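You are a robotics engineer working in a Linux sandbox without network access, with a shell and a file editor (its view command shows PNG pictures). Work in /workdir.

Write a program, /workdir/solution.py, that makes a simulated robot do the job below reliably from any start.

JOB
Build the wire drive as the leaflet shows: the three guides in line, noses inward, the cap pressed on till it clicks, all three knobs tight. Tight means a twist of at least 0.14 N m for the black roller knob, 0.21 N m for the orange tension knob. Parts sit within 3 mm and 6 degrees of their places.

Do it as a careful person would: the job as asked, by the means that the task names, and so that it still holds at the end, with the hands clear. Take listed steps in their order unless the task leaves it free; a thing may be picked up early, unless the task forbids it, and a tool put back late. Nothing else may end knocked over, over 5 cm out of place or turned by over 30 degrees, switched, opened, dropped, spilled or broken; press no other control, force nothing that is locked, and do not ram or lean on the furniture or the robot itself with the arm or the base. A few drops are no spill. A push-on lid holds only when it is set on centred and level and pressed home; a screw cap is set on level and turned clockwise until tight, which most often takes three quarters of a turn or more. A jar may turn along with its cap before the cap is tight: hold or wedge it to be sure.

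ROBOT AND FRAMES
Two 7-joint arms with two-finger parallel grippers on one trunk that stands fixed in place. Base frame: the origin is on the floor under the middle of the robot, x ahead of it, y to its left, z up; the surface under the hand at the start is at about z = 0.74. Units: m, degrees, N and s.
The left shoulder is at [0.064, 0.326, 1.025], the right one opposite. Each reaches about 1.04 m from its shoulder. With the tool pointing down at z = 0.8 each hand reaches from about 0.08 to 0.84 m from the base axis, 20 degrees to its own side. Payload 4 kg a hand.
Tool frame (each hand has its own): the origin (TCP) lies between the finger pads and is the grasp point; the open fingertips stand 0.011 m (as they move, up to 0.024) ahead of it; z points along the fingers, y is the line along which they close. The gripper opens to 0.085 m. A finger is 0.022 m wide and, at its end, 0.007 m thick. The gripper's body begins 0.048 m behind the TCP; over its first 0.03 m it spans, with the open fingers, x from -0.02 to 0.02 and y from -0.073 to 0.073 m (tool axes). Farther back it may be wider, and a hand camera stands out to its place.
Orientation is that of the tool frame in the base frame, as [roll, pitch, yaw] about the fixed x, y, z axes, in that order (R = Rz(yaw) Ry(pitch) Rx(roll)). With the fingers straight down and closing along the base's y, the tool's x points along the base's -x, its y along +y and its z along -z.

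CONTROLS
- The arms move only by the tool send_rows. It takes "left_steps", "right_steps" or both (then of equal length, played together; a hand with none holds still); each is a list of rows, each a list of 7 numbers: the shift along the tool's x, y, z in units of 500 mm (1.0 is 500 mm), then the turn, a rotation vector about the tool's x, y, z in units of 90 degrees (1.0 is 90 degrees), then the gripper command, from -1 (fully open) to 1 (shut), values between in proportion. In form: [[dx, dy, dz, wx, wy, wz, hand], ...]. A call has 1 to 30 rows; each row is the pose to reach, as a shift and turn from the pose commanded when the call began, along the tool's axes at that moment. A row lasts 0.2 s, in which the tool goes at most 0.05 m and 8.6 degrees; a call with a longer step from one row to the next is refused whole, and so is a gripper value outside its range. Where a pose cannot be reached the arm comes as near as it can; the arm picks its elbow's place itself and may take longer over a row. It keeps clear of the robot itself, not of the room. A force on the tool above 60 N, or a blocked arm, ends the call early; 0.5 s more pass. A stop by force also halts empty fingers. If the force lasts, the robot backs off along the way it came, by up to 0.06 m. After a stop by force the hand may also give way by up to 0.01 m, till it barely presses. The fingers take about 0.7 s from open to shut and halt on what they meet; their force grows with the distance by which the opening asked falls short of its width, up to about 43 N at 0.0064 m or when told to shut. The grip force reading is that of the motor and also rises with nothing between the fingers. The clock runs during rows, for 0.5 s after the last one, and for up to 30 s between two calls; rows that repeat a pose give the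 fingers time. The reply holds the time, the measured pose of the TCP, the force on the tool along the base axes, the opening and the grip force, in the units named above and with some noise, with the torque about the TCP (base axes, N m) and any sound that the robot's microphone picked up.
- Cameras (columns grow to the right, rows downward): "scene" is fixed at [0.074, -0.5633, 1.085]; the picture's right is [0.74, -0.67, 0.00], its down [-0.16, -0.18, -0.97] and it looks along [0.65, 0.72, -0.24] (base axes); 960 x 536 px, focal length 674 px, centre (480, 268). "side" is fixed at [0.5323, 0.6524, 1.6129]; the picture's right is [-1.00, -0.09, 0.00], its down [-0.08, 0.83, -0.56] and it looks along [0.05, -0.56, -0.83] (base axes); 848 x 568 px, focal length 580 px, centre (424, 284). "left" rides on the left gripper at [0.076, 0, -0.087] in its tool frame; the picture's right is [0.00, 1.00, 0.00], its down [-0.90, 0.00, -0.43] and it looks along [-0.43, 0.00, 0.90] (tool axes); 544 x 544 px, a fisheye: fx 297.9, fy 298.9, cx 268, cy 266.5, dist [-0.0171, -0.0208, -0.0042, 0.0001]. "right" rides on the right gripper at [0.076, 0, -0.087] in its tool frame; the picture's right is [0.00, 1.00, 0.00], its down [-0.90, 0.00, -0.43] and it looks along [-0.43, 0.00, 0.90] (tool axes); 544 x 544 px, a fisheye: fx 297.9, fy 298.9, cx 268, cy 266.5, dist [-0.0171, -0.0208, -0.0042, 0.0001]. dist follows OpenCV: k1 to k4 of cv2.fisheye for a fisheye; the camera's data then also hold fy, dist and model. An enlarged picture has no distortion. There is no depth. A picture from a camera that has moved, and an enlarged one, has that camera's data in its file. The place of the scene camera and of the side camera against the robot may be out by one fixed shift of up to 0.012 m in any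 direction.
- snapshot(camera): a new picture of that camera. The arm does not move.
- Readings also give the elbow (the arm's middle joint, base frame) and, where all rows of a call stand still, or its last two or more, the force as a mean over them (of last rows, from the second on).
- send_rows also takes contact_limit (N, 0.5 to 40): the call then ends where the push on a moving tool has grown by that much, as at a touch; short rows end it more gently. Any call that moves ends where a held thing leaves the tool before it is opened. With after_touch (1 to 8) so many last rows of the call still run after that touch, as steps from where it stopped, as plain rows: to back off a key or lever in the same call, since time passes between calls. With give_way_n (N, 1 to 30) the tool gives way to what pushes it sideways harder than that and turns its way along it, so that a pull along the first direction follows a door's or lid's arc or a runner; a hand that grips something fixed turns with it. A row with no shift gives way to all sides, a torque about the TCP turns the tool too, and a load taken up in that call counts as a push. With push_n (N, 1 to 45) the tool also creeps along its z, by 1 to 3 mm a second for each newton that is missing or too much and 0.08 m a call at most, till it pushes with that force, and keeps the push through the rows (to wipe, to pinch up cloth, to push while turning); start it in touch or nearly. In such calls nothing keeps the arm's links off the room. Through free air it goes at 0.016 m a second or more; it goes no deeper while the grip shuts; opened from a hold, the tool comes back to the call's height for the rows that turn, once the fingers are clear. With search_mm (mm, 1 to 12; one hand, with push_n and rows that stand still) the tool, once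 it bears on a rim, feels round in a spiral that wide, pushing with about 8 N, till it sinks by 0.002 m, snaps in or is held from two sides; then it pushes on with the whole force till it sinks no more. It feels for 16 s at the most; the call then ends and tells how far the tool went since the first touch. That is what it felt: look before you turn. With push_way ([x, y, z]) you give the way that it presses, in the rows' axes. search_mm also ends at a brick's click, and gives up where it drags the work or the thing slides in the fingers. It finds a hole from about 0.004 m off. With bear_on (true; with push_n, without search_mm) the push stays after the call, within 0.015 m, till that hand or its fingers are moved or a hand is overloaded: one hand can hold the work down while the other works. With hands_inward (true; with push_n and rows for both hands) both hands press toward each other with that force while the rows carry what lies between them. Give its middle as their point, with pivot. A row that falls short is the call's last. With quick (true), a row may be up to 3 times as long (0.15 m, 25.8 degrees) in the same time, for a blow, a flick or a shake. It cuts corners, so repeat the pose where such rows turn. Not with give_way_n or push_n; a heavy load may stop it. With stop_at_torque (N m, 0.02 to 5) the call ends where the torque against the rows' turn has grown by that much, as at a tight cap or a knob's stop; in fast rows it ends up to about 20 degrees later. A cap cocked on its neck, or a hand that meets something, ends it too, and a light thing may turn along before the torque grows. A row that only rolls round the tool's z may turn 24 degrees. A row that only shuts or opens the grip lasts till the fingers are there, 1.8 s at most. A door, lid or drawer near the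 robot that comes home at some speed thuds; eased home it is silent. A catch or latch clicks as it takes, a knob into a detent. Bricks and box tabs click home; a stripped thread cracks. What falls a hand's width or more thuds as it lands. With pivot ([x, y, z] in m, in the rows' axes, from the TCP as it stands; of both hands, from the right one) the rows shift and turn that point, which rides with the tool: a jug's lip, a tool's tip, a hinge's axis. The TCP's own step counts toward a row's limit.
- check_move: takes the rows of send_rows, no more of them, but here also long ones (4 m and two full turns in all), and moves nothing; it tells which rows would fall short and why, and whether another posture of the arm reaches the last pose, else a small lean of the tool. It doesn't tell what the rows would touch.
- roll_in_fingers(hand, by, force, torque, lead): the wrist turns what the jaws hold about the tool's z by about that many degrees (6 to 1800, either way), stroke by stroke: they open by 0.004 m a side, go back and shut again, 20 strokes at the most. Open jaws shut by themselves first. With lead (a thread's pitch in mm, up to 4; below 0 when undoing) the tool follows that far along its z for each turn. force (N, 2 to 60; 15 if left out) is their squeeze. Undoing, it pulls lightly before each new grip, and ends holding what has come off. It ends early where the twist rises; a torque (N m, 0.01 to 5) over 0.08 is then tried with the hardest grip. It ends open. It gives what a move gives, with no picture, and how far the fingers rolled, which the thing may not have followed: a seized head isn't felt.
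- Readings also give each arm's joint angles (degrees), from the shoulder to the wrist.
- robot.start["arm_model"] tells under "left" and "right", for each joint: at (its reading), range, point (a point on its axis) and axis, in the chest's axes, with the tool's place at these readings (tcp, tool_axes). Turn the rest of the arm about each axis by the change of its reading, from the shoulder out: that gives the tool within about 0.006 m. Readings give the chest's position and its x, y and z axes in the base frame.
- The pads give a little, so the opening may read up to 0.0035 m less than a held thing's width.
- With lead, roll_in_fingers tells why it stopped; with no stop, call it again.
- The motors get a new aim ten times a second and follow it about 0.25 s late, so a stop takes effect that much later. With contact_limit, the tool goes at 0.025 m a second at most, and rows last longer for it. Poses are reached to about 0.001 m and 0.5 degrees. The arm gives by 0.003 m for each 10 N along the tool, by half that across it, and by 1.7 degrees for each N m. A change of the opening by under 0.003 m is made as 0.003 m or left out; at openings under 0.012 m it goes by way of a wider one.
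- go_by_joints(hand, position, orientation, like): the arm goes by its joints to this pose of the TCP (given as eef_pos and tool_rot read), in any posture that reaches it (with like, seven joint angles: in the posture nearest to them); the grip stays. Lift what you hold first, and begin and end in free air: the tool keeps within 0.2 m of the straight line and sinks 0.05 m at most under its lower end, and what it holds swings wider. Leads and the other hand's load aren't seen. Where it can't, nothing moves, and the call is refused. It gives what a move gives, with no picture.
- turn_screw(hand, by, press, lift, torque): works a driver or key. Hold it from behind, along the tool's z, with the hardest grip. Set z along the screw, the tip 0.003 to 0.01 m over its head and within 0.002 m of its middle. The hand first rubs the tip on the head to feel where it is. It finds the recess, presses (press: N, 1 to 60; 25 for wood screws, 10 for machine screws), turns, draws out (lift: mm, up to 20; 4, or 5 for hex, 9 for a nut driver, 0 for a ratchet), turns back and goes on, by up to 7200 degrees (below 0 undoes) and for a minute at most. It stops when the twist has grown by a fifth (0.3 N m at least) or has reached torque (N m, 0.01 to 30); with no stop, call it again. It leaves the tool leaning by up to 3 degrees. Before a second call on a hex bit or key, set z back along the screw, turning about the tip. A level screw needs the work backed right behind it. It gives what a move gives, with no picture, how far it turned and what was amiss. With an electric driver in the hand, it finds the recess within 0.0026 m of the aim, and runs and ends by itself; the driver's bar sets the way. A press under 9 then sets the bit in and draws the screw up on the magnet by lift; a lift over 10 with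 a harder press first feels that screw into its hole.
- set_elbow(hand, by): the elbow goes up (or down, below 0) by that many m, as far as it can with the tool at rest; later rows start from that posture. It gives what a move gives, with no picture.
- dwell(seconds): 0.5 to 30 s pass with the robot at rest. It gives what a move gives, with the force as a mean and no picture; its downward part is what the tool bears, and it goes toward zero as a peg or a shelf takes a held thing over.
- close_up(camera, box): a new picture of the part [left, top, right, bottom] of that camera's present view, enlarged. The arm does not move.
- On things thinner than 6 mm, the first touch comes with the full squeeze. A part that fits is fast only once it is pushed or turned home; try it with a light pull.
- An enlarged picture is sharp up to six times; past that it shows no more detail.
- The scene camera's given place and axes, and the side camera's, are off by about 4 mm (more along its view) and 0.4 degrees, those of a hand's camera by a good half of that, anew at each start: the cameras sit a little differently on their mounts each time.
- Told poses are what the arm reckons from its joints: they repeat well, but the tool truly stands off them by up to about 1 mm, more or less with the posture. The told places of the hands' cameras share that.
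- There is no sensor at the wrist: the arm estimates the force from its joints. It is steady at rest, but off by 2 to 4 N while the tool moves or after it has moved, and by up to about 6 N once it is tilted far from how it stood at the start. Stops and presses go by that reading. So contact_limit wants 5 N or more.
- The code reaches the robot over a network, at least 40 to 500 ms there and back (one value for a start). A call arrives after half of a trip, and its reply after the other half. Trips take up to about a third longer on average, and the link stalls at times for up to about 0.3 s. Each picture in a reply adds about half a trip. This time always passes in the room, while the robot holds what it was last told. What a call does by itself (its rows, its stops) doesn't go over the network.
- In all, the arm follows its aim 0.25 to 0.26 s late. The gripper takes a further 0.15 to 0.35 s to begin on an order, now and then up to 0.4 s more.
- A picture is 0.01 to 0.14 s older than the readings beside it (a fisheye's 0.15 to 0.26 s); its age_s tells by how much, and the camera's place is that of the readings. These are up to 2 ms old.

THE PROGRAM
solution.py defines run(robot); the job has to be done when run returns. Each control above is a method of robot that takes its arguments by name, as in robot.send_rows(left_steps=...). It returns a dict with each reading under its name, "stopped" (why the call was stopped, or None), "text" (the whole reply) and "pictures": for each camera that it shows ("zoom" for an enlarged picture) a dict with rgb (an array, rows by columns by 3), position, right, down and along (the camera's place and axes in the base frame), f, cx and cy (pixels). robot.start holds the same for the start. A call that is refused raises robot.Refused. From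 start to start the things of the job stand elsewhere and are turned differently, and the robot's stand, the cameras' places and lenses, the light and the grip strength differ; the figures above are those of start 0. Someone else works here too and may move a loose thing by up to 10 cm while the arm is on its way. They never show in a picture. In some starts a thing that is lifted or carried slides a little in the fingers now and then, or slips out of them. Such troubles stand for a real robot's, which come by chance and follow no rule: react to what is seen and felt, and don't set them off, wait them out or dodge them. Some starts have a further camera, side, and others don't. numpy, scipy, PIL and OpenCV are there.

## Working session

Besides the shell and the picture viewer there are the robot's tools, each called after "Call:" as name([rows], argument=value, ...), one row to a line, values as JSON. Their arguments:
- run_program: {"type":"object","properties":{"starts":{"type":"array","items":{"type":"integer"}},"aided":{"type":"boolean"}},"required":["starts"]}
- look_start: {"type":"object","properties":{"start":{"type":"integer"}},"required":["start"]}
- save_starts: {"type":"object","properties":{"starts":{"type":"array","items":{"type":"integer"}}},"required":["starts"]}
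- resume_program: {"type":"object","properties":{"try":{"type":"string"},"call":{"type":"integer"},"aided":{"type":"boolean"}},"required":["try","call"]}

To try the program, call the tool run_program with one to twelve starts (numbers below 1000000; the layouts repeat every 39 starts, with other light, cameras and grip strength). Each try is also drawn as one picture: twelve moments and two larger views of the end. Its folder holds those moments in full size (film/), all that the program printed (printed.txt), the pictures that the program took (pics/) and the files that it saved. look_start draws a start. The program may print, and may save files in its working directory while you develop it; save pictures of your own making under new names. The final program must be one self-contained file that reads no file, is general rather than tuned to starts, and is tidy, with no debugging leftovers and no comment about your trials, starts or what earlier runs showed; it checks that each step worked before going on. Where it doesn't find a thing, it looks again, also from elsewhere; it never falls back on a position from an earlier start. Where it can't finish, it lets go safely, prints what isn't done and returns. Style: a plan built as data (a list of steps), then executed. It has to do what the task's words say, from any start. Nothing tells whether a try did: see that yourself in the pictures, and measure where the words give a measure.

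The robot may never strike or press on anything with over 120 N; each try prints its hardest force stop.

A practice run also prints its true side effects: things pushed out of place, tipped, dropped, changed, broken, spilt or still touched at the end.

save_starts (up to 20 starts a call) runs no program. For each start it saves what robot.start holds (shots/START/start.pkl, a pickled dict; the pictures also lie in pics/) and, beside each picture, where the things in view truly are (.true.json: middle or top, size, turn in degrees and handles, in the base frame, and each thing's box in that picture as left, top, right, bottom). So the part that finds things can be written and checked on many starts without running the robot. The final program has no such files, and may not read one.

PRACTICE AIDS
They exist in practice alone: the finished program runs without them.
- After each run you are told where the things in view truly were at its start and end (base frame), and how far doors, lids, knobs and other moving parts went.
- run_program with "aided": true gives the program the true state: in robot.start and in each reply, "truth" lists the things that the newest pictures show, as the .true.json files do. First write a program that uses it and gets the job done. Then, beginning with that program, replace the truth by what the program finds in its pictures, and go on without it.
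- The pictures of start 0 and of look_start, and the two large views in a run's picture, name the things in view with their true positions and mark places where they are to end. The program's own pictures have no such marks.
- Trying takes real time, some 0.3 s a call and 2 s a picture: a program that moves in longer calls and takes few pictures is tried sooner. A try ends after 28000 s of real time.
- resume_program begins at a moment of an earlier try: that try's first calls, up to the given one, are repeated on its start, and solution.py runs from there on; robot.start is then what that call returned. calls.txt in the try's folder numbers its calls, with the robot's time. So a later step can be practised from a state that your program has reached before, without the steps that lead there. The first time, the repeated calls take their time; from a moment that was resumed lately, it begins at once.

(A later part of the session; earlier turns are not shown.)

Call:
run_program(starts=[287,234,286,312,313,315,318,321,324,326,328,331], aided=true)

```text
start 287: the program ran to its end; ended at 1669 s after 649 calls; force stops 0; side effects: none; picture: runs/033_start287/film.png
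truly, at the start (base frame, m): wire drive base middle [0.572, 0.1, 0.798], turned -90.0 degrees; brass pinion middle [0.35, 0.115, 0.745], turned 69.0 degrees; white centre guide middle [0.663, 0.43, 0.755], turned -29.0 degrees; black drive gear middle [0.459, 0.192, 0.751], turned -34.0 degrees; grooved feed roller middle [0.491, 0.316, 0.746], turned -32.0 degrees; geared pressure roller middle [0.546, -0.069, 0.751], turned -170.0 degrees; black drive gear middle [0.424, 0.534, 0.751], turned 16.0 degrees; grooved feed roller middle [0.727, 0.034, 0.746], turned 149.0 degrees; geared pressure roller middle [0.435, 0.001, 0.751], turned -70.0 degrees; blue inlet guide middle [0.473, -0.175, 0.756], turned 139.0 degrees; brass outlet guide middle [0.454, -0.345, 0.756], turned -122.0 degrees; red pressure bridge middle [0.674, -0.056, 0.75], turned -98.0 degrees; yellow shaft cap middle [0.437, 0.123, 0.748], turned 84.0 degrees; black roller knob middle [0.461, 0.381, 0.751], turned -81.0 degrees; black roller knob middle [0.699, 0.14, 0.751], turned 73.0 degrees; orange tension knob middle [0.598, -0.23, 0.757], turned 124.0 degrees
truly, at the end (base frame, m): wire drive base middle [0.573, 0.1, 0.798], turned -90.0 degrees; brass pinion middle [0.534, 0.1, 0.823], turned 77.0 degrees; white centre guide middle [0.57, 0.1, 0.833], turned -89.0 degrees; black drive gear middle [0.55, 0.13, 0.829], turned -99.0 degrees; grooved feed roller middle [0.55, 0.13, 0.834], turned -42.0 degrees; geared pressure roller middle [0.59, 0.13, 0.829], turned -81.0 degrees; black drive gear middle [0.55, 0.07, 0.829], turned -36.0 degrees; grooved feed roller middle [0.55, 0.07, 0.834], turned 88.0 degrees; geared pressure roller middle [0.59, 0.07, 0.829], turned -72.0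 degrees; blue inlet guide middle [0.57, 0.162, 0.834], turned -91.0 degrees; brass outlet guide middle [0.57, 0.038, 0.834], turned 90.0 degrees; red pressure bridge middle [0.607, 0.101, 0.851], turned -90.0 degrees; yellow shaft cap middle [0.534, 0.1, 0.836], turned 83.0 degrees; black roller knob middle [0.55, 0.07, 0.852], turned -135.0 degrees; black roller knob middle [0.55, 0.13, 0.852], turned 139.0 degrees; orange tension knob middle [0.622, 0.1, 0.866], turned 35.0 degrees
[353] seat the black roller knob: it does not stand as it seemed to
[649] The wire drive is built.
real 1118 cpu 115 MB 199

start 234: the program ran to its end; ended at 1514 s after 754 calls; force stops 0; side effects: none; picture: runs/033_start234/film.png
truly, at the start (base frame, m): wire drive base middle [0.666, -0.014, 0.798], turned -94.0 degrees; brass pinion middle [0.51, 0.032, 0.745], turned -146.0 degrees; white centre guide middle [0.775, 0.318, 0.755], turned 168.0 degrees; black drive gear middle [0.541, 0.387, 0.751], turned 64.0 degrees; grooved feed roller middle [0.693, 0.195, 0.746], turned -167.0 degrees; geared pressure roller middle [0.526, -0.102, 0.751], turned 46.0 degrees; black drive gear middle [0.795, 0.183, 0.751], turned 169.0 degrees; grooved feed roller middle [0.893, 0.296, 0.746], turned 134.0 degrees; geared pressure roller middle [0.84, -0.114, 0.751], turned -112.0 degrees; blue inlet guide middle [0.501, 0.085, 0.756], turned 29.0 degrees; brass outlet guide middle [0.452, 0.14, 0.756], turned 155.0 degrees; red pressure bridge middle [0.603, 0.158, 0.75], turned 50.0 degrees; yellow shaft cap middle [0.728, 0.335, 0.748], turned -28.0 degrees; black roller knob middle [0.558, 0.271, 0.751], turned 37.0 degrees; black roller knob middle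 [0.695, 0.464, 0.751], turned 161.0 degrees; orange tension knob middle [0.522, -0.233, 0.757], turned -10.0 degrees
truly, at the end (base frame, m): wire drive base middle [0.667, -0.014, 0.798], turned -94.0 degrees; brass pinion middle [0.629, -0.011, 0.823], turned -146.0 degrees; white centre guide middle [0.664, -0.013, 0.833], turned 88.0 degrees; black drive gear middle [0.647, 0.017, 0.829], turned 32.0 degrees; grooved feed roller middle [0.647, 0.017, 0.834], turned -151.0 degrees; geared pressure roller middle [0.687, 0.015, 0.829], turned 87.0 degrees; black drive gear middle [0.642, -0.042, 0.829], turned 121.0 degrees; grooved feed roller middle [0.642, -0.042, 0.834], turned -69.0 degrees; geared pressure roller middle [0.682, -0.045, 0.829], turned -131.0 degrees; blue inlet guide middle [0.67, 0.048, 0.834], turned -94.0 degrees; brass outlet guide middle [0.66, -0.076, 0.834], turned 86.0 degrees; red pressure bridge middle [0.701, -0.016, 0.851], turned -95.0 degrees; yellow shaft cap middle [0.629, -0.011, 0.837], turned -63.0 degrees; black roller knob middle [0.642, -0.042, 0.852], turned 131.0 degrees; black roller knob middle [0.647, 0.018, 0.852], turned -46.0 degrees; orange tension knob middle [0.716, -0.018, 0.866], turned 65.0 degrees
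[754] The wire drive is built.
real 1107 cpu 82 MB 188

start 286: the program ran to its end; ended at 2294 s after 1054 calls; force stops 0; side effects: none; picture: runs/033_start286/film.png
truly, at the start (base frame, m): wire drive base middle [0.677, -0.164, 0.798], turned 85.0 degrees; brass pinion middle [0.664, 0.327, 0.745], turned 161.0 degrees; white centre guide middle [0.628, -0.031, 0.755], turned -140.0 degrees; black drive gear middle [0.633, 0.495, 0.751], turned 67.0 degrees; grooved feed roller middle [0.782, 0.189, 0.746], turned 139.0 degrees; geared pressure roller middle [0.788, -0.16, 0.751], turned 90.0 degrees; black drive gear middle [0.741, 0.42, 0.751], turned 110.0 degrees; grooved feed roller middle [0.713, 0.12, 0.746], turned 80.0 degrees; geared pressure roller middle [0.608, -0.388, 0.751], turned -114.0 degrees; blue inlet guide middle [0.71, 0.015, 0.756], turned -162.0 degrees; brass outlet guide middle [0.494, 0.159, 0.756], turned -28.0 degrees; red pressure bridge middle [0.509, 0.024, 0.75], turned 140.0 degrees; yellow shaft cap middle [0.679, 0.394, 0.748], turned -141.0 degrees; black roller knob middle [0.538, 0.108, 0.751], turned 25.0 degrees; black roller knob middle [0.731, 0.271, 0.751], turned 88.0 degrees; orange tension knob middle [0.518, -0.081, 0.757], turned 97.0 degrees
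truly, at the end (base frame, m): wire drive base middle [0.676, -0.164, 0.798], turned 85.0 degrees; brass pinion middle [0.714, -0.168, 0.823], turned 34.0 degrees; white centre guide middle [0.679, -0.164, 0.833], turned 84.0 degrees; black drive gear middle [0.702, -0.136, 0.829], turned 67.0 degrees; grooved feed roller middle [0.702, -0.136, 0.834], turned 74.0 degrees; geared pressure roller middle [0.662, -0.133, 0.829], turned 86.0 degrees; black drive gear middle [0.696, -0.196, 0.829], turned 85.0 degrees; grooved feed roller middle [0.696, -0.195, 0.834], turned -34.0 degrees; geared pressure roller middle [0.656, -0.192, 0.829], turned -86.0 degrees; blue inlet guide middle [0.674, -0.226, 0.834], turned 85.0 degrees; brass outlet guide middle [0.684, -0.102, 0.834], turned -95.0 degrees; red pressure bridge middle [0.642, -0.161, 0.851], turned 84.0 degrees; yellow shaft cap middle [0.715, -0.167, 0.837], turned -78.0 degrees; black roller knob middle [0.696, -0.196, 0.852], turned -138.0 degrees; black roller knob middle [0.701, -0.136, 0.852], turned 165.0 degrees; orange tension knob middle [0.627, -0.16, 0.866], turned -76.0 degrees
[111] seat the brass pinion: it does not stand as it seemed to
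[145] seat the brass pinion: the left hand was stopped in row 5 (left hand): the held thing left the tool; the commanded pose is now the measured one
[229] seat the white centre guide: the right hand was stopped in row 5 (right hand): the held thing left the tool; the commanded pose is now the measured one
[510] seat the black drive gear: the right hand was stopped in row 6 (right hand): the held thing left the tool; the commanded pose is now the measured one
[871] seat the blue inlet guide: it has slid in the fingers
[1054] The wire drive is built.
real 1496 cpu 250 MB 211

start 312: the program ran to its end; ended at 1722 s after 777 calls; force stops 0; side effects: none; picture: runs/033_start312/film.png
truly, at the start (base frame, m): wire drive base middle [0.666, -0.014, 0.798], turned -94.0 degrees; brass pinion middle [0.51, 0.032, 0.745], turned -146.0 degrees; white centre guide middle [0.775, 0.318, 0.755], turned 168.0 degrees; black drive gear middle [0.541, 0.387, 0.751], turned 64.0 degrees; grooved feed roller middle [0.693, 0.195, 0.746], turned -167.0 degrees; geared pressure roller middle [0.526, -0.102, 0.751], turned 46.0 degrees; black drive gear middle [0.795, 0.183, 0.751], turned 169.0 degrees; grooved feed roller middle [0.893, 0.296, 0.746], turned 134.0 degrees; geared pressure roller middle [0.84, -0.114, 0.751], turned -112.0 degrees; blue inlet guide middle [0.501, 0.085, 0.756], turned 29.0 degrees; brass outlet guide middle [0.452, 0.14, 0.756], turned 155.0 degrees; red pressure bridge middle [0.603, 0.158, 0.75], turned 50.0 degrees; yellow shaft cap middle [0.728, 0.335, 0.748], turned -28.0 degrees; black roller knob middle [0.558, 0.271, 0.751], turned 37.0 degrees; black roller knob middle [0.695, 0.464, 0.751], turned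 161.0 degrees; orange tension knob middle [0.522, -0.233, 0.757], turned -10.0 degrees
truly, at the end (base frame, m): wire drive base middle [0.667, -0.013, 0.798], turned -94.0 degrees; brass pinion middle [0.629, -0.011, 0.823], turned -143.0 degrees; white centre guide middle [0.664, -0.013, 0.833], turned 89.0 degrees; black drive gear middle [0.646, 0.018, 0.829], turned 32.0 degrees; grooved feed roller middle [0.646, 0.018, 0.834], turned 159.0 degrees; geared pressure roller middle [0.686, 0.015, 0.829], turned 1.0 degrees; black drive gear middle [0.642, -0.042, 0.829], turned 132.0 degrees; grooved feed roller middle [0.642, -0.042, 0.834], turned -96.0 degrees; geared pressure roller middle [0.683, -0.045, 0.829], turned -129.0 degrees; blue inlet guide middle [0.669, 0.049, 0.834], turned -93.0 degrees; brass outlet guide middle [0.66, -0.075, 0.834], turned 87.0 degrees; red pressure bridge middle [0.701, -0.016, 0.851], turned -94.0 degrees; yellow shaft cap middle [0.629, -0.011, 0.837], turned -62.0 degrees; black roller knob middle [0.643, -0.042, 0.852], turned 135.0 degrees; black roller knob middle [0.647, 0.018, 0.852], turned -45.0 degrees; orange tension knob middle [0.717, -0.016, 0.866], turned 57.0 degrees
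[302] seat the grooved feed roller: the right hand was stopped in row 6 (right hand): the held thing left the tool; the commanded pose is now the measured one
[777] The wire drive is built.
real 1302 cpu 135 MB 199

start 313: the program ran to its end; ended at 595 s after 697 calls; force stops 0; side effects: none; picture: runs/033_start313/film.png
truly, at the start (base frame, m): wire drive base middle [0.59, 0.067, 0.798], turned -9.0 degrees; brass pinion middle [0.434, -0.009, 0.745], turned -13.0 degrees; white centre guide middle [0.51, 0.21, 0.755], turned -89.0 degrees; black drive gear middle [0.458, 0.211, 0.751], turned 54.0 degrees; grooved feed roller middle [0.659, 0.434, 0.746], turned 111.0 degrees; geared pressure roller middle [0.627, -0.061, 0.751], turned 49.0 degrees; black drive gear middle [0.8, 0.476, 0.751], turned -143.0 degrees; grooved feed roller middle [0.482, 0.408, 0.746], turned 145.0 degrees; geared pressure roller middle [0.648, -0.2, 0.751], turned -164.0 degrees; blue inlet guide middle [0.484, -0.089, 0.756], turned 118.0 degrees; brass outlet guide middle [0.533, -0.077, 0.756], turned 122.0 degrees; red pressure bridge middle [0.553, -0.183, 0.75], turned -126.0 degrees; yellow shaft cap middle [0.621, 0.569, 0.748], turned 2.0 degrees; black roller knob middle [0.607, 0.256, 0.751], turned -173.0 degrees; black roller knob middle [0.571, 0.184, 0.751], turned -81.0 degrees; orange tension knob middle [0.424, -0.115, 0.757], turned 6.0 degrees
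truly, at the end (base frame, m): wire drive base middle [0.59, 0.067, 0.798], turned -9.0 degrees; brass pinion middle [0.583, 0.029, 0.823], turned 4.0 degrees; white centre guide middle [0.59, 0.065, 0.833], turned 170.0 degrees; black drive gear middle [0.458, 0.211, 0.751], turned 54.0 degrees; grooved feed roller middle [0.659, 0.434, 0.746], turned 111.0 degrees; geared pressure roller middle [0.627, -0.061, 0.751], turned 49.0 degrees; black drive gear middle [0.8, 0.476, 0.751], turned -143.0 degrees; grooved feed roller middle [0.482, 0.408, 0.746], turned 145.0 degrees; geared pressure roller middle [0.648, -0.2, 0.751], turned -164.0 degrees; blue inlet guide middle [0.484, -0.089, 0.756], turned 118.0 degrees; brass outlet guide middle [0.533, -0.077, 0.756], turned 122.0 degrees; red pressure bridge middle [0.553, -0.183, 0.75], turned -126.0 degrees; yellow shaft cap middle [0.571, 0.059, 0.827], turned 36.0 degrees; black roller knob middle [0.607, 0.256, 0.751], turned -173.0 degrees; black roller knob middle [0.571, 0.184, 0.751], turned -81.0 degrees; orange tension knob middle [0.424, -0.115, 0.757], turned 6.0 degrees
48] seat the yellow shaft cap: OpenCV(4.12.0) /io/opencv/modules/imgproc/src/imgwarp.cpp:1713: error: (-215:Assertion failed) dst.cols < SHRT_MAX && dst.rows < SHRT_MAX && src.cols < SHRT_MAX && src.rows < SHRT_MAX in function 'remap'

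[396] seat the yellow shaft cap: OpenCV(4.12.0) /io/opencv/modules/imgproc/src/imgwarp.cpp:1713: error: (-215:Assertion failed) dst.cols < SHRT_MAX && dst.rows < SHRT_MAX && src.cols < SHRT_MAX && src.rows < SHRT_MAX in function 'remap'

[445] seat the yellow shaft cap: OpenCV(4.12.0) /io/opencv/modules/imgproc/src/imgwarp.cpp:1713: error: (-215:Assertion failed) dst.cols < SHRT_MAX && dst.rows < SHRT_MAX && src.cols < SHRT_MAX && src.rows < SHRT_MAX in function 'remap'

[495] seat the yellow shaft cap: OpenCV(4.12.0) /io/opencv/modules/imgproc/src/imgwarp.cpp:1713: error: (-215:Assertion failed) dst.cols < SHRT_MAX && dst.rows < SHRT_MAX && src.cols < SHRT_MAX && src.rows < SHRT_MAX in function 'remap'

[544] seat the yellow shaft cap: OpenCV(4.12.0) /io/opencv/modules/imgproc/src/imgwarp.cpp:1713: error: (-215:Assertion failed) dst.cols < SHRT_MAX && dst.rows < SHRT_MAX && src.cols < SHRT_MAX && src.rows < SHRT_MAX in function 'remap'

[592] seat the yellow shaft cap: OpenCV(4.12.0) /io/opencv/modules/imgproc/src/imgwarp.cpp:1713: error: (-215:Assertion failed) dst.cols < SHRT_MAX && dst.rows < SHRT_MAX && src.cols < SHRT_MAX && src.rows < SHRT_MAX in function 'remap'

[642] seat the yellow shaft cap: OpenCV(4.12.0) /io/opencv/modules/imgproc/src/imgwarp.cpp:1713: error: (-215:Assertion failed) dst.cols < SHRT_MAX && dst.rows < SHRT_MAX && src.cols < SHRT_MAX && src.rows < SHRT_MAX in function 'remap'

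[690] seat the yellow shaft cap: OpenCV(4.12.0) /io/opencv/modules/imgproc/src/imgwarp.cpp:1713: error: (-215:Assertion failed) dst.cols < SHRT_MAX && dst.rows < SHRT_MAX && src.cols < SHRT_MAX && src.rows < SHRT_MAX in function 'remap'

[690] Stopped: seat the yellow shaft cap has failed too often.
[697] Not done: seat the yellow shaft cap, press the yellow shaft cap, seat the black drive gear, seat the black drive gear, seat the grooved feed roller, seat the grooved feed roller, seat the black roller knob, screw the black roller knob, seat the black roller knob, screw the black roller knob, seat the geared pressure roller, seat the geared pressure roller, seat the blue inlet guide, seat the brass outlet guide, seat the red pressure bridge, seat the orange tension knob, screw the orange tension knob.
real 773 cpu 94 MB 209

start 315: the program ran to its end; ended at 1496 s after 677 calls; force stops 0; side effects: none; picture: runs/033_start315/film.png
truly, at the start (base frame, m): wire drive base middle [0.526, 0.08, 0.798], turned -28.0 degrees; brass pinion middle [0.712, 0.167, 0.745], turned 113.0 degrees; white centre guide middle [0.708, 0.311, 0.755], turned -71.0 degrees; black drive gear middle [0.529, 0.552, 0.751], turned 27.0 degrees; grooved feed roller middle [0.626, 0.308, 0.746], turned -117.0 degrees; geared pressure roller middle [0.687, -0.011, 0.751], turned -48.0 degrees; black drive gear middle [0.561, 0.237, 0.751], turned 93.0 degrees; grooved feed roller middle [0.692, 0.433, 0.746], turned -12.0 degrees; geared pressure roller middle [0.522, -0.337, 0.751], turned 176.0 degrees; blue inlet guide middle [0.363, -0.203, 0.756], turned 98.0 degrees; brass outlet guide middle [0.544, -0.199, 0.756], turned -123.0 degrees; red pressure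 bridge middle [0.494, -0.115, 0.75], turned -166.0 degrees; yellow shaft cap middle [0.719, 0.101, 0.748], turned 173.0 degrees; black roller knob middle [0.478, 0.428, 0.751], turned 21.0 degrees; black roller knob middle [0.42, 0.268, 0.751], turned 28.0 degrees; orange tension knob middle [0.401, -0.075, 0.757], turned 67.0 degrees
truly, at the end (base frame, m): wire drive base middle [0.526, 0.08, 0.798], turned -28.0 degrees; brass pinion middle [0.508, 0.046, 0.823], turned 100.0 degrees; white centre guide middle [0.525, 0.077, 0.833], turned 152.0 degrees; black drive gear middle [0.542, 0.046, 0.829], turned -19.0 degrees; grooved feed roller middle [0.542, 0.046, 0.834], turned 176.0 degrees; geared pressure roller middle [0.561, 0.081, 0.829], turned -46.0 degrees; black drive gear middle [0.489, 0.074, 0.829], turned 79.0 degrees; grooved feed roller middle [0.489, 0.074, 0.834], turned -40.0 degrees; geared pressure roller middle [0.508, 0.109, 0.829], turned -109.0 degrees; blue inlet guide middle [0.47, 0.107, 0.834], turned -29.0 degrees; brass outlet guide middle [0.58, 0.048, 0.834], turned 151.0 degrees; red pressure bridge middle [0.542, 0.11, 0.851], turned -29.0 degrees; yellow shaft cap middle [0.508, 0.046, 0.837], turned 154.0 degrees; black roller knob middle [0.489, 0.074, 0.852], turned 54.0 degrees; black roller knob middle [0.542, 0.046, 0.852], turned -161.0 degrees; orange tension knob middle [0.55, 0.123, 0.866], turned 62.0 degrees
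[677] The wire drive is built.
real 1163 cpu 119 MB 191

start 318: the program ran to its end; ended at 1484 s after 683 calls; force stops 0; side effects: none; picture: runs/033_start318/film.png
truly, at the start (base frame, m): wire drive base middle [0.645, 0.135, 0.798], turned 13.0 degrees; brass pinion middle [0.433, 0.382, 0.745], turned 2.0 degrees; white centre guide middle [0.687, 0.532, 0.755], turned 43.0 degrees; black drive gear middle [0.677, 0.428, 0.751], turned -125.0 degrees; grooved feed roller middle [0.516, 0.47, 0.746], turned -134.0 degrees; geared pressure roller middle [0.39, 0.049, 0.751], turned -95.0 degrees; black drive gear middle [0.454, 0.276, 0.751], turned -106.0 degrees; grooved feed roller middle [0.742, 0.603, 0.746], turned 81.0 degrees; geared pressure roller middle [0.547, -0.157, 0.751], turned -165.0 degrees; blue inlet guide middle [0.465, -0.089, 0.756], turned 64.0 degrees; brass outlet guide middle [0.529, -0.236, 0.756], turned 113.0 degrees; red pressure bridge middle [0.385, 0.175, 0.75], turned 4.0 degrees; yellow shaft cap middle [0.563, 0.336, 0.748], turned 95.0 degrees; black roller knob middle [0.636, 0.363, 0.751], turned -168.0 degrees; black roller knob middle [0.637, 0.272, 0.751], turned -138.0 degrees; orange tension knob middle [0.392, -0.09, 0.757], turned 158.0 degrees
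truly, at the end (base frame, m): wire drive base middle [0.645, 0.135, 0.798], turned 13.0 degrees; brass pinion middle [0.654, 0.097, 0.823], turned -52.0 degrees; white centre guide middle [0.646, 0.132, 0.833], turned 14.0 degrees; black drive gear middle [0.621, 0.106, 0.829], turned -155.0 degrees; grooved feed roller middle [0.621, 0.106, 0.834], turned -162.0 degrees; geared pressure roller middle [0.671, 0.158, 0.829], turned -140.0 degrees; black drive gear middle [0.679, 0.119, 0.829], turned -113.0 degrees; grooved feed roller middle [0.679, 0.119, 0.834], turned 43.0 degrees; geared pressure roller middle [0.612, 0.145, 0.829], turned -167.0 degrees; blue inlet guide middle [0.585, 0.119, 0.834], turned 13.0 degrees; brass outlet guide middle [0.706, 0.146, 0.834], turned -168.0 degrees; red pressure bridge middle [0.637, 0.168, 0.851], turned 12.0 degrees; yellow shaft cap middle [0.653, 0.097, 0.836], turned 76.0 degrees; black roller knob middle [0.621, 0.106, 0.852], turned -135.0 degrees; black roller knob middle [0.679, 0.119, 0.852], turned -11.0 degrees; orange tension knob middle [0.634, 0.183, 0.866], turned -125.0 degrees
[104] seat the brass pinion: the fingers did not close on it as they should
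[176] seat the white centre guide: it is not in line
[683] The wire drive is built.
real 1149 cpu 110 MB 194

start 321: the program ran to its end; ended at 1700 s after 715 calls; force stops 0; side effects: none; picture: runs/033_start321/film.png
truly, at the start (base frame, m): wire drive base middle [0.628, -0.112, 0.798], turned -85.0 degrees; brass pinion middle [0.627, 0.249, 0.745], turned 174.0 degrees; white centre guide middle [0.578, 0.367, 0.755], turned 28.0 degrees; black drive gear middle [0.639, 0.076, 0.751], turned -85.0 degrees; grooved feed roller middle [0.508, 0.443, 0.746], turned -140.0 degrees; geared pressure roller middle [0.534, 0.04, 0.751], turned -28.0 degrees; black drive gear middle [0.745, 0.527, 0.751], turned -45.0 degrees; grooved feed roller middle [0.517, 0.298, 0.746], turned -80.0 degrees; geared pressure roller middle [0.477, -0.339, 0.751], turned -81.0 degrees; blue inlet guide middle [0.781, -0.194, 0.756], turned 84.0 degrees; brass outlet guide middle [0.547, -0.312, 0.756], turned 30.0 degrees; red pressure bridge middle [0.455, 0.205, 0.75], turned -24.0 degrees; yellow shaft cap middle [0.476, 0.086, 0.748], turned 30.0 degrees; black roller knob middle [0.595, 0.171, 0.751], turned 97.0 degrees; black roller knob middle [0.464, 0.373, 0.751], turned 136.0 degrees; orange tension knob middle [0.636, -0.269, 0.757], turned 46.0 degrees
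truly, at the end (base frame, m): wire drive base middle [0.628, -0.112, 0.798], turned -85.0 degrees; brass pinion middle [0.59, -0.115, 0.823], turned 121.0 degrees; white centre guide middle [0.626, -0.112, 0.833], turned 94.0 degrees; black drive gear middle [0.603, -0.084, 0.829], turned -103.0 degrees; grooved feed roller middle [0.603, -0.084, 0.834], turned 8.0 degrees; geared pressure roller middle [0.643, -0.08, 0.829], turned 5.0 degrees; black drive gear middle [0.609, -0.144, 0.829], turned -67.0 degrees; grooved feed roller middle [0.609, -0.144, 0.834], turned -56.0 degrees; geared pressure roller middle [0.648, -0.14, 0.829], turned 14.0 degrees; blue inlet guide middle [0.62, -0.049, 0.834], turned -85.0 degrees; brass outlet guide middle [0.631, -0.174, 0.834], turned 95.0 degrees; red pressure bridge middle [0.662, -0.108, 0.851], turned -85.0 degrees; yellow shaft cap middle [0.59, -0.115, 0.836], turned 11.0 degrees; black roller knob middle [0.603, -0.084, 0.852], turned -129.0 degrees; black roller knob middle [0.608, -0.143, 0.852], turned -131.0 degrees; orange tension knob middle [0.678, -0.107, 0.866], turned -141.0 degrees
[156] seat the yellow shaft cap: it does not stand as it seemed to
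[514] seat the geared pressure roller: the right hand was stopped in row 6 (right hand): the held thing left the tool; the commanded pose is now the measured one
[715] The wire drive is built.
real 1106 cpu 112 MB 199

start 324: the program ran to its end; ended at 1648 s after 672 calls; force stops 0; side effects: none; picture: runs/033_start324/film.png
truly, at the start (base frame, m): wire drive base middle [0.426, -0.069, 0.798], turned -11.0 degrees; brass pinion middle [0.473, 0.372, 0.745], turned -24.0 degrees; white centre guide middle [0.334, 0.355, 0.755], turned 54.0 degrees; black drive gear middle [0.442, 0.134, 0.751], turned 41.0 degrees; grooved feed roller middle [0.339, 0.116, 0.746], turned 132.0 degrees; geared pressure roller middle [0.52, -0.224, 0.751], turned 149.0 degrees; black drive gear middle [0.619, 0.173, 0.751], turned 26.0 degrees; grooved feed roller middle [0.763, 0.278, 0.746], turned 29.0 degrees; geared pressure roller middle [0.625, -0.138, 0.751], turned 80.0 degrees; blue inlet guide middle [0.336, -0.25, 0.756], turned -147.0 degrees; brass outlet guide middle [0.648, -0.269, 0.756], turned 0.0 degrees; red pressure bridge middle [0.647, -0.012, 0.75], turned 92.0 degrees; yellow shaft cap middle [0.607, 0.265, 0.748], turned -85.0 degrees; black roller knob middle [0.529, 0.227, 0.751], turned -168.0 degrees; black roller knob middle [0.447, 0.073, 0.751], turned 56.0 degrees; orange tension knob middle [0.626, -0.332, 0.757], turned -141.0 degrees
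truly, at the end (base frame, m): wire drive base middle [0.426, -0.07, 0.798], turned -11.0 degrees; brass pinion middle [0.419, -0.108, 0.823], turned -88.0 degrees; white centre guide middle [0.426, -0.072, 0.833], turned -10.0 degrees; black drive gear middle [0.452, -0.097, 0.829], turned 25.0 degrees; grooved feed roller middle [0.452, -0.097, 0.834], turned 134.0 degrees; geared pressure roller middle [0.459, -0.058, 0.829], turned 160.0 degrees; black drive gear middle [0.393, -0.086, 0.829], turned 10.0 degrees; grooved feed roller middle [0.393, -0.087, 0.834], turned 18.0 degrees; geared pressure roller middle [0.401, -0.046, 0.829], turned 133.0 degrees; blue inlet guide middle [0.365, -0.06, 0.834], turned -12.0 degrees; brass outlet guide middle [0.487, -0.084, 0.834], turned 168.0 degrees; red pressure bridge middle [0.433, -0.036, 0.851], turned -11.0 degrees; yellow shaft cap middle [0.419, -0.107, 0.837], turned -126.0 degrees; black roller knob middle [0.451, -0.098, 0.852], turned 168.0 degrees; black roller knob middle [0.393, -0.086, 0.852], turned -109.0 degrees; orange tension knob middle [0.436, -0.021, 0.866], turned 2.0 degrees
[385] seat the black roller knob: it does not stand as it seemed to
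[672] The wire drive is built.
real 1123 cpu 123 MB 193

start 326: the program ran to its end; ended at 1462 s after 697 calls; force stops 0; side effects: none; picture: runs/033_start326/film.png
truly, at the start (base frame, m): wire drive base middle [0.572, 0.1, 0.798], turned -90.0 degrees; brass pinion middle [0.35, 0.115, 0.745], turned 69.0 degrees; white centre guide middle [0.663, 0.43, 0.755], turned -29.0 degrees; black drive gear middle [0.459, 0.192, 0.751], turned -34.0 degrees; grooved feed roller middle [0.491, 0.316, 0.746], turned -32.0 degrees; geared pressure roller middle [0.546, -0.069, 0.751], turned -170.0 degrees; black drive gear middle [0.424, 0.534, 0.751], turned 16.0 degrees; grooved feed roller middle [0.726, 0.034, 0.746], turned 149.0 degrees; geared pressure roller middle [0.435, 0.001, 0.751], turned -70.0 degrees; blue inlet guide middle [0.473, -0.175, 0.756], turned 139.0 degrees; brass outlet guide middle [0.454, -0.345, 0.756], turned -121.0 degrees; red pressure bridge middle [0.674, -0.056, 0.75], turned -98.0 degrees; yellow shaft cap middle [0.437, 0.123, 0.748], turned 84.0 degrees; black roller knob middle [0.461, 0.381, 0.751], turned -81.0 degrees; black roller knob middle [0.698, 0.14, 0.751], turned 73.0 degrees; orange tension knob middle [0.598, -0.23, 0.757], turned 124.0 degrees
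truly, at the end (base frame, m): wire drive base middle [0.572, 0.1, 0.798], turned -90.0 degrees; brass pinion middle [0.534, 0.1, 0.823], turned 77.0 degrees; white centre guide middle [0.57, 0.1, 0.833], turned -89.0 degrees; black drive gear middle [0.55, 0.13, 0.829], turned -99.0 degrees; grooved feed roller middle [0.55, 0.13, 0.834], turned -42.0 degrees; geared pressure roller middle [0.59, 0.13, 0.829], turned -81.0 degrees; black drive gear middle [0.55, 0.07, 0.829], turned -36.0 degrees; grooved feed roller middle [0.55, 0.07, 0.834], turned 84.0 degrees; geared pressure roller middle [0.59, 0.07, 0.829], turned -72.0 degrees; blue inlet guide middle [0.569, 0.163, 0.834], turned -90.0 degrees; brass outlet guide middle [0.57, 0.038, 0.834], turned 91.0 degrees; red pressure bridge middle [0.606, 0.1, 0.851], turned -90.0 degrees; yellow shaft cap middle [0.534, 0.1, 0.836], turned 84.0 degrees; black roller knob middle [0.55, 0.07, 0.852], turned 1.0 degrees; black roller knob middle [0.55, 0.13, 0.852], turned 128.0 degrees; orange tension knob middle [0.622, 0.1, 0.866], turned 67.0 degrees
[534] seat the brass outlet guide: it does not stand as it seemed to
[697] The wire drive is built.
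real 1148 cpu 141 MB 195

start 328: the program ran to its end; ended at 1388 s after 631 calls; force stops 0; side effects: none; picture: runs/033_start328/film.png
truly, at the start (base frame, m): wire drive base middle [0.551, 0.127, 0.798], turned 120.0 degrees; brass pinion middle [0.446, 0.586, 0.745], turned 100.0 degrees; white centre guide middle [0.422, 0.367, 0.755], turned -10.0 degrees; black drive gear middle [0.433, 0.449, 0.751], turned -152.0 degrees; grooved feed roller middle [0.77, 0.253, 0.746], turned -152.0 degrees; geared pressure roller middle [0.379, -0.074, 0.751], turned 166.0 degrees; black drive gear middle [0.528, 0.409, 0.751], turned -43.0 degrees; grooved feed roller middle [0.694, 0.56, 0.746], turned -142.0 degrees; geared pressure roller middle [0.571, -0.259, 0.751], turned 121.0 degrees; blue inlet guide middle [0.506, -0.059, 0.756], turned -45.0 degrees; brass outlet guide middle [0.383, 0.158, 0.756], turned 28.0 degrees; red pressure bridge middle [0.441, -0.323, 0.75], turned 95.0 degrees; yellow shaft cap middle [0.414, 0.01, 0.748], turned -47.0 degrees; black roller knob middle [0.611, 0.348, 0.751], turned 20.0 degrees; black roller knob middle [0.482, 0.327, 0.751], turned 177.0 degrees; orange tension knob middle [0.37, -0.183, 0.757], turned -18.0 degrees
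truly, at the end (base frame, m): wire drive base middle [0.551, 0.127, 0.798], turned 120.0 degrees; brass pinion middle [0.584, 0.146, 0.823], turned 42.0 degrees; white centre guide middle [0.553, 0.128, 0.833], turned -58.0 degrees; black drive gear middle [0.555, 0.164, 0.829], turned 174.0 degrees; grooved feed roller middle [0.556, 0.163, 0.834], turned 158.0 degrees; geared pressure roller middle [0.55, 0.092, 0.829], turned -124.0 degrees; black drive gear middle [0.585, 0.112, 0.829], turned -78.0 degrees; grooved feed roller middle [0.585, 0.112, 0.834], turned -95.0 degrees; geared pressure roller middle [0.521, 0.144, 0.829], turned 48.0 degrees; blue inlet guide middle [0.583, 0.074, 0.834], turned 119.0 degrees; brass outlet guide middle [0.522, 0.183, 0.834], turned -61.0 degrees; red pressure bridge middle [0.521, 0.11, 0.851], turned 119.0 degrees; yellow shaft cap middle [0.584, 0.146, 0.837], turned -27.0 degrees; black roller knob middle [0.585, 0.112, 0.852], turned 121.0 degrees; black roller knob middle [0.555, 0.164, 0.852], turned -59.0 degrees; orange tension knob middle [0.508, 0.102, 0.866], turned -9.0 degrees
[244] seat the grooved feed roller: it does not stand as it seemed to
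[631] The wire drive is built.
real 998 cpu 98 MB 190

start 331: the program ran to its end; ended at 2695 s after 1408 calls; force stops 0; side effects: wf outlet on the floor; picture: runs/033_start331/film.png
truly, at the start (base frame, m): wire drive base middle [0.624, 0.187, 0.798], turned -9.0 degrees; brass pinion middle [0.599, 0.341, 0.745], turned -89.0 degrees; white centre guide middle [0.785, 0.238, 0.755], turned 56.0 degrees; black drive gear middle [0.474, 0.268, 0.751], turned 121.0 degrees; grooved feed roller middle [0.715, 0.567, 0.746], turned -57.0 degrees; geared pressure roller middle [0.412, -0.111, 0.751], turned 96.0 degrees; black drive gear middle [0.539, 0.381, 0.751], turned -24.0 degrees; grooved feed roller middle [0.674, 0.36, 0.746], turned -116.0 degrees; geared pressure roller middle [0.607, 0.056, 0.751], turned -52.0 degrees; blue inlet guide middle [0.595, -0.296, 0.756], turned -124.0 degrees; brass outlet guide middle [0.729, -0.183, 0.756], turned -132.0 degrees; red pressure bridge middle [0.537, -0.066, 0.75], turned 56.0 degrees; yellow shaft cap middle [0.472, 0.068, 0.748], turned -173.0 degrees; black roller knob middle [0.509, 0.454, 0.751], turned -7.0 degrees; black roller knob middle [0.65, 0.542, 0.751], turned 83.0 degrees; orange tension knob middle [0.497, -0.366, 0.757], turned -119.0 degrees
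truly, at the end (base frame, m): wire drive base middle [0.624, 0.187, 0.798], turned -9.0 degrees; brass pinion middle [0.617, 0.149, 0.823], turned -74.0 degrees; white centre guide middle [0.623, 0.185, 0.833], turned -10.0 degrees; black drive gear middle [0.649, 0.16, 0.829], turned 106.0 degrees; grooved feed roller middle [0.649, 0.16, 0.834], turned -136.0 degrees; geared pressure roller middle [0.656, 0.199, 0.829], turned -163.0 degrees; black drive gear middle [0.59, 0.17, 0.829], turned -163.0 degrees; grooved feed roller middle [0.59, 0.17, 0.834], turned -125.0 degrees; geared pressure roller middle [0.597, 0.209, 0.829], turned -37.0 degrees; blue inlet guide middle [0.561, 0.195, 0.834], turned -9.0 degrees; brass outlet guide middle [0.297, -0.038, 0.009], turned 40.0 degrees; red pressure bridge middle [0.537, -0.066, 0.75], turned 56.0 degrees; yellow shaft cap middle [0.618, 0.149, 0.837], turned -152.0 degrees; black roller knob middle [0.65, 0.16, 0.852], turned 80.0 degrees; black roller knob middle [0.59, 0.17, 0.852], turned 135.0 degrees; orange tension knob middle [0.497, -0.366, 0.757], turned -119.0 degrees
[223] seat the black drive gear: the left hand was stopped in row 5 (left hand): the held thing left the tool; the commanded pose is now the measured one
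[587] seat the brass outlet guide: the left hand was stopped in row 6 (left hand): the held thing left the tool; the commanded pose is now the measured one
[1037] seat the brass outlet guide: the fingers did not close on it as they should
[1402] Stopped: the brass outlet guide is not to be seen.
[1408] Not done: seat the brass outlet guide, seat the red pressure bridge, seat the orange tension knob, screw the orange tension knob.
real 2328 cpu 934 MB 230
```

```bash
cd /workdir && grep -n "TAKE yellow" -A40 runs/033_start313/log.txt | head -70 | cut -c1-220
```

```text
73:[140 232s] TAKE yellow shaft cap [621.84 566.58] 0.02 left 0 Grip(heading=0, width=18, low=4, high=14, x=0.0, y=0.0, axial=False) rolls 17.16 20.66
74-[143 239s]   take yellow shaft cap 0.91 116 [-0.71  2.41  0.   -0.    0.   -0.  ] depth -0.56 v0143_take
75-[145 242s]   move {'contact_limit': 8} [ 0.07 -0.29  0.09 -0.13  0.15  0.1 ] [-0.9 -2.4  2.3] 
76-[151 248s]   grasped 17.6 18
77-[152 248s]   take yellow shaft cap 0.71 106 [ 0.37  0.45 -0.   -0.    0.    0.  ] depth 0.45 v0152_take
78-[152 248s]   gripped 17.6 21.6 [-0.07  0.47 -0.21  0.22  0.08 -0.  ] ('true', array([ 0.01,  0.5 , 19.9 ]), 0)
79-[154 254s] LOST yellow shaft cap [620.7 569.1 905.6] 17 base [589.43  65.19]
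80-[154 254s]   call send_rows heard None stopped in row 17 (left hand): the held thing left the tool; the commanded pose is now the measured one {} [582.7  29.5 903.7] [ 29.4  46.7  -1.   61.9   1.1  71.6 -21.1] [ 0.9 -
81-[154 254s] PRINT seat the yellow shaft cap: the left hand was stopped in row 17 (left hand): the held thing left the tool; the commanded pose is now the measured one
82-[154 254s] FREE HAND [582.7  29.5 903.7] 0.0 yellow shaft cap
83-[155 255s]   move {'contact_limit': 15} [-0.7  -0.3   0.   -0.1   0.02  0.  ] [-0.6 -2.4 -1. ] 
84-[157 258s] HUNT yellow shaft cap [array([582. ,  29.2, 915.7]), array([621.84, 566.58, 740.  ])]
85-[162 262s] FELL [('yellow shaft cap', array([571.,  59., 827.]), 90)]
86-[162 262s] SCAN (array([582. ,  29.2]), 0) 12 False
87-[204 282s] PRINT seat the yellow shaft cap: OpenCV(4.12.0) /io/opencv/modules/imgproc/src/imgwarp.cpp:1713: error: (-215:Assertion failed) dst.cols < SHRT_MAX && dst.rows < SHRT_MAX && src.cols < SHRT_MAX && src.rows 
88-
89-[204 282s] FREE HAND [588.1  53.5 921.5] 85.3 None
90-[205 285s] HUNT yellow shaft cap [array([582. ,  29.2, 915.7]), array([621.84, 566.58, 740.  ])]
91-[209 291s] FELL [('yellow shaft cap', array([571.,  59., 827.]), 90)]
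92-[209 291s] SCAN (array([582. ,  29.2]), 0) 12 False
93-[251 310s] PRINT seat the yellow shaft cap: OpenCV(4.12.0) /io/opencv/modules/imgproc/src/imgwarp.cpp:1713: error: (-215:Assertion failed) dst.cols < SHRT_MAX && dst.rows < SHRT_MAX && src.cols < SHRT_MAX && src.rows 
94-
95-[251 310s] FREE HAND [587.5  52.6 921.1] 85.3 None
96-[253 314s] HUNT yellow shaft cap [array([582. ,  29.2, 915.7]), array([621.84, 566.58, 740.  ])]
97-[257 321s] SCAN (array([582. ,  29.2]), 0) 12 False
98-[299 340s] PRINT seat the yellow shaft cap: OpenCV(4.12.0) /io/opencv/modules/imgproc/src/imgwarp.cpp:1713: error: (-215:Assertion failed) dst.cols < SHRT_MAX && dst.rows < SHRT_MAX && src.cols < SHRT_MAX && src.rows 
99-
100-[299 340s] FREE HAND [588.1  51.8 921.6] 85.3 None
101-[300 343s] HUNT yellow shaft cap [array([582. ,  29.2, 915.7]), array([621.84, 566.58, 740.  ])]
102-[304 350s] SCAN (array([582. ,  29.2]), 0) 12 False
103-[348 371s] PRINT seat the yellow shaft cap: OpenCV(4.12.0) /io/opencv/modules/imgproc/src/imgwarp.cpp:1713: error: (-215:Assertion failed) dst.cols < SHRT_MAX && dst.rows < SHRT_MAX && src.cols < SHRT_MAX && src.rows
104-
105-[348 371s] FREE HAND [587.7  52.7 921.8] 85.3 None
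106-[349 374s] HUNT yellow shaft cap [array([582. ,  29.2, 915.7]), array([621.84, 566.58, 740.  ])]
107-[354 381s] SCAN (array([582. ,  29.2]), 0) 12 False
108-[396 401s] PRINT seat the yellow shaft cap: OpenCV(4.12.0) /io/opencv/modules/imgproc/src/imgwarp.cpp:1713: error: (-215:Assertion failed) dst.cols < SHRT_MAX && dst.rows < SHRT_MAX && src.cols < SHRT_MAX && src.rows
109-
110-[396 401s] FREE HAND [600.3  77.1 921.5] 85.3 None
111-[398 405s] HUNT yellow shaft cap [array([582. ,  29.2, 915.7]), array([621.84, 566.58, 740.  ])]
112-[402 411s] SCAN (array([582. ,  29.2]), 0) 12 False
113-[445 431s] PRINT seat the yellow shaft cap: OpenCV(4.12.0) /io/opencv/modules/imgproc/src/imgwarp.cpp:1713: error: (-215:Assertion failed) dst.cols < SHRT_MAX && dst.rows < SHRT_MAX && src.cols < SHRT_MAX && src.rows
```

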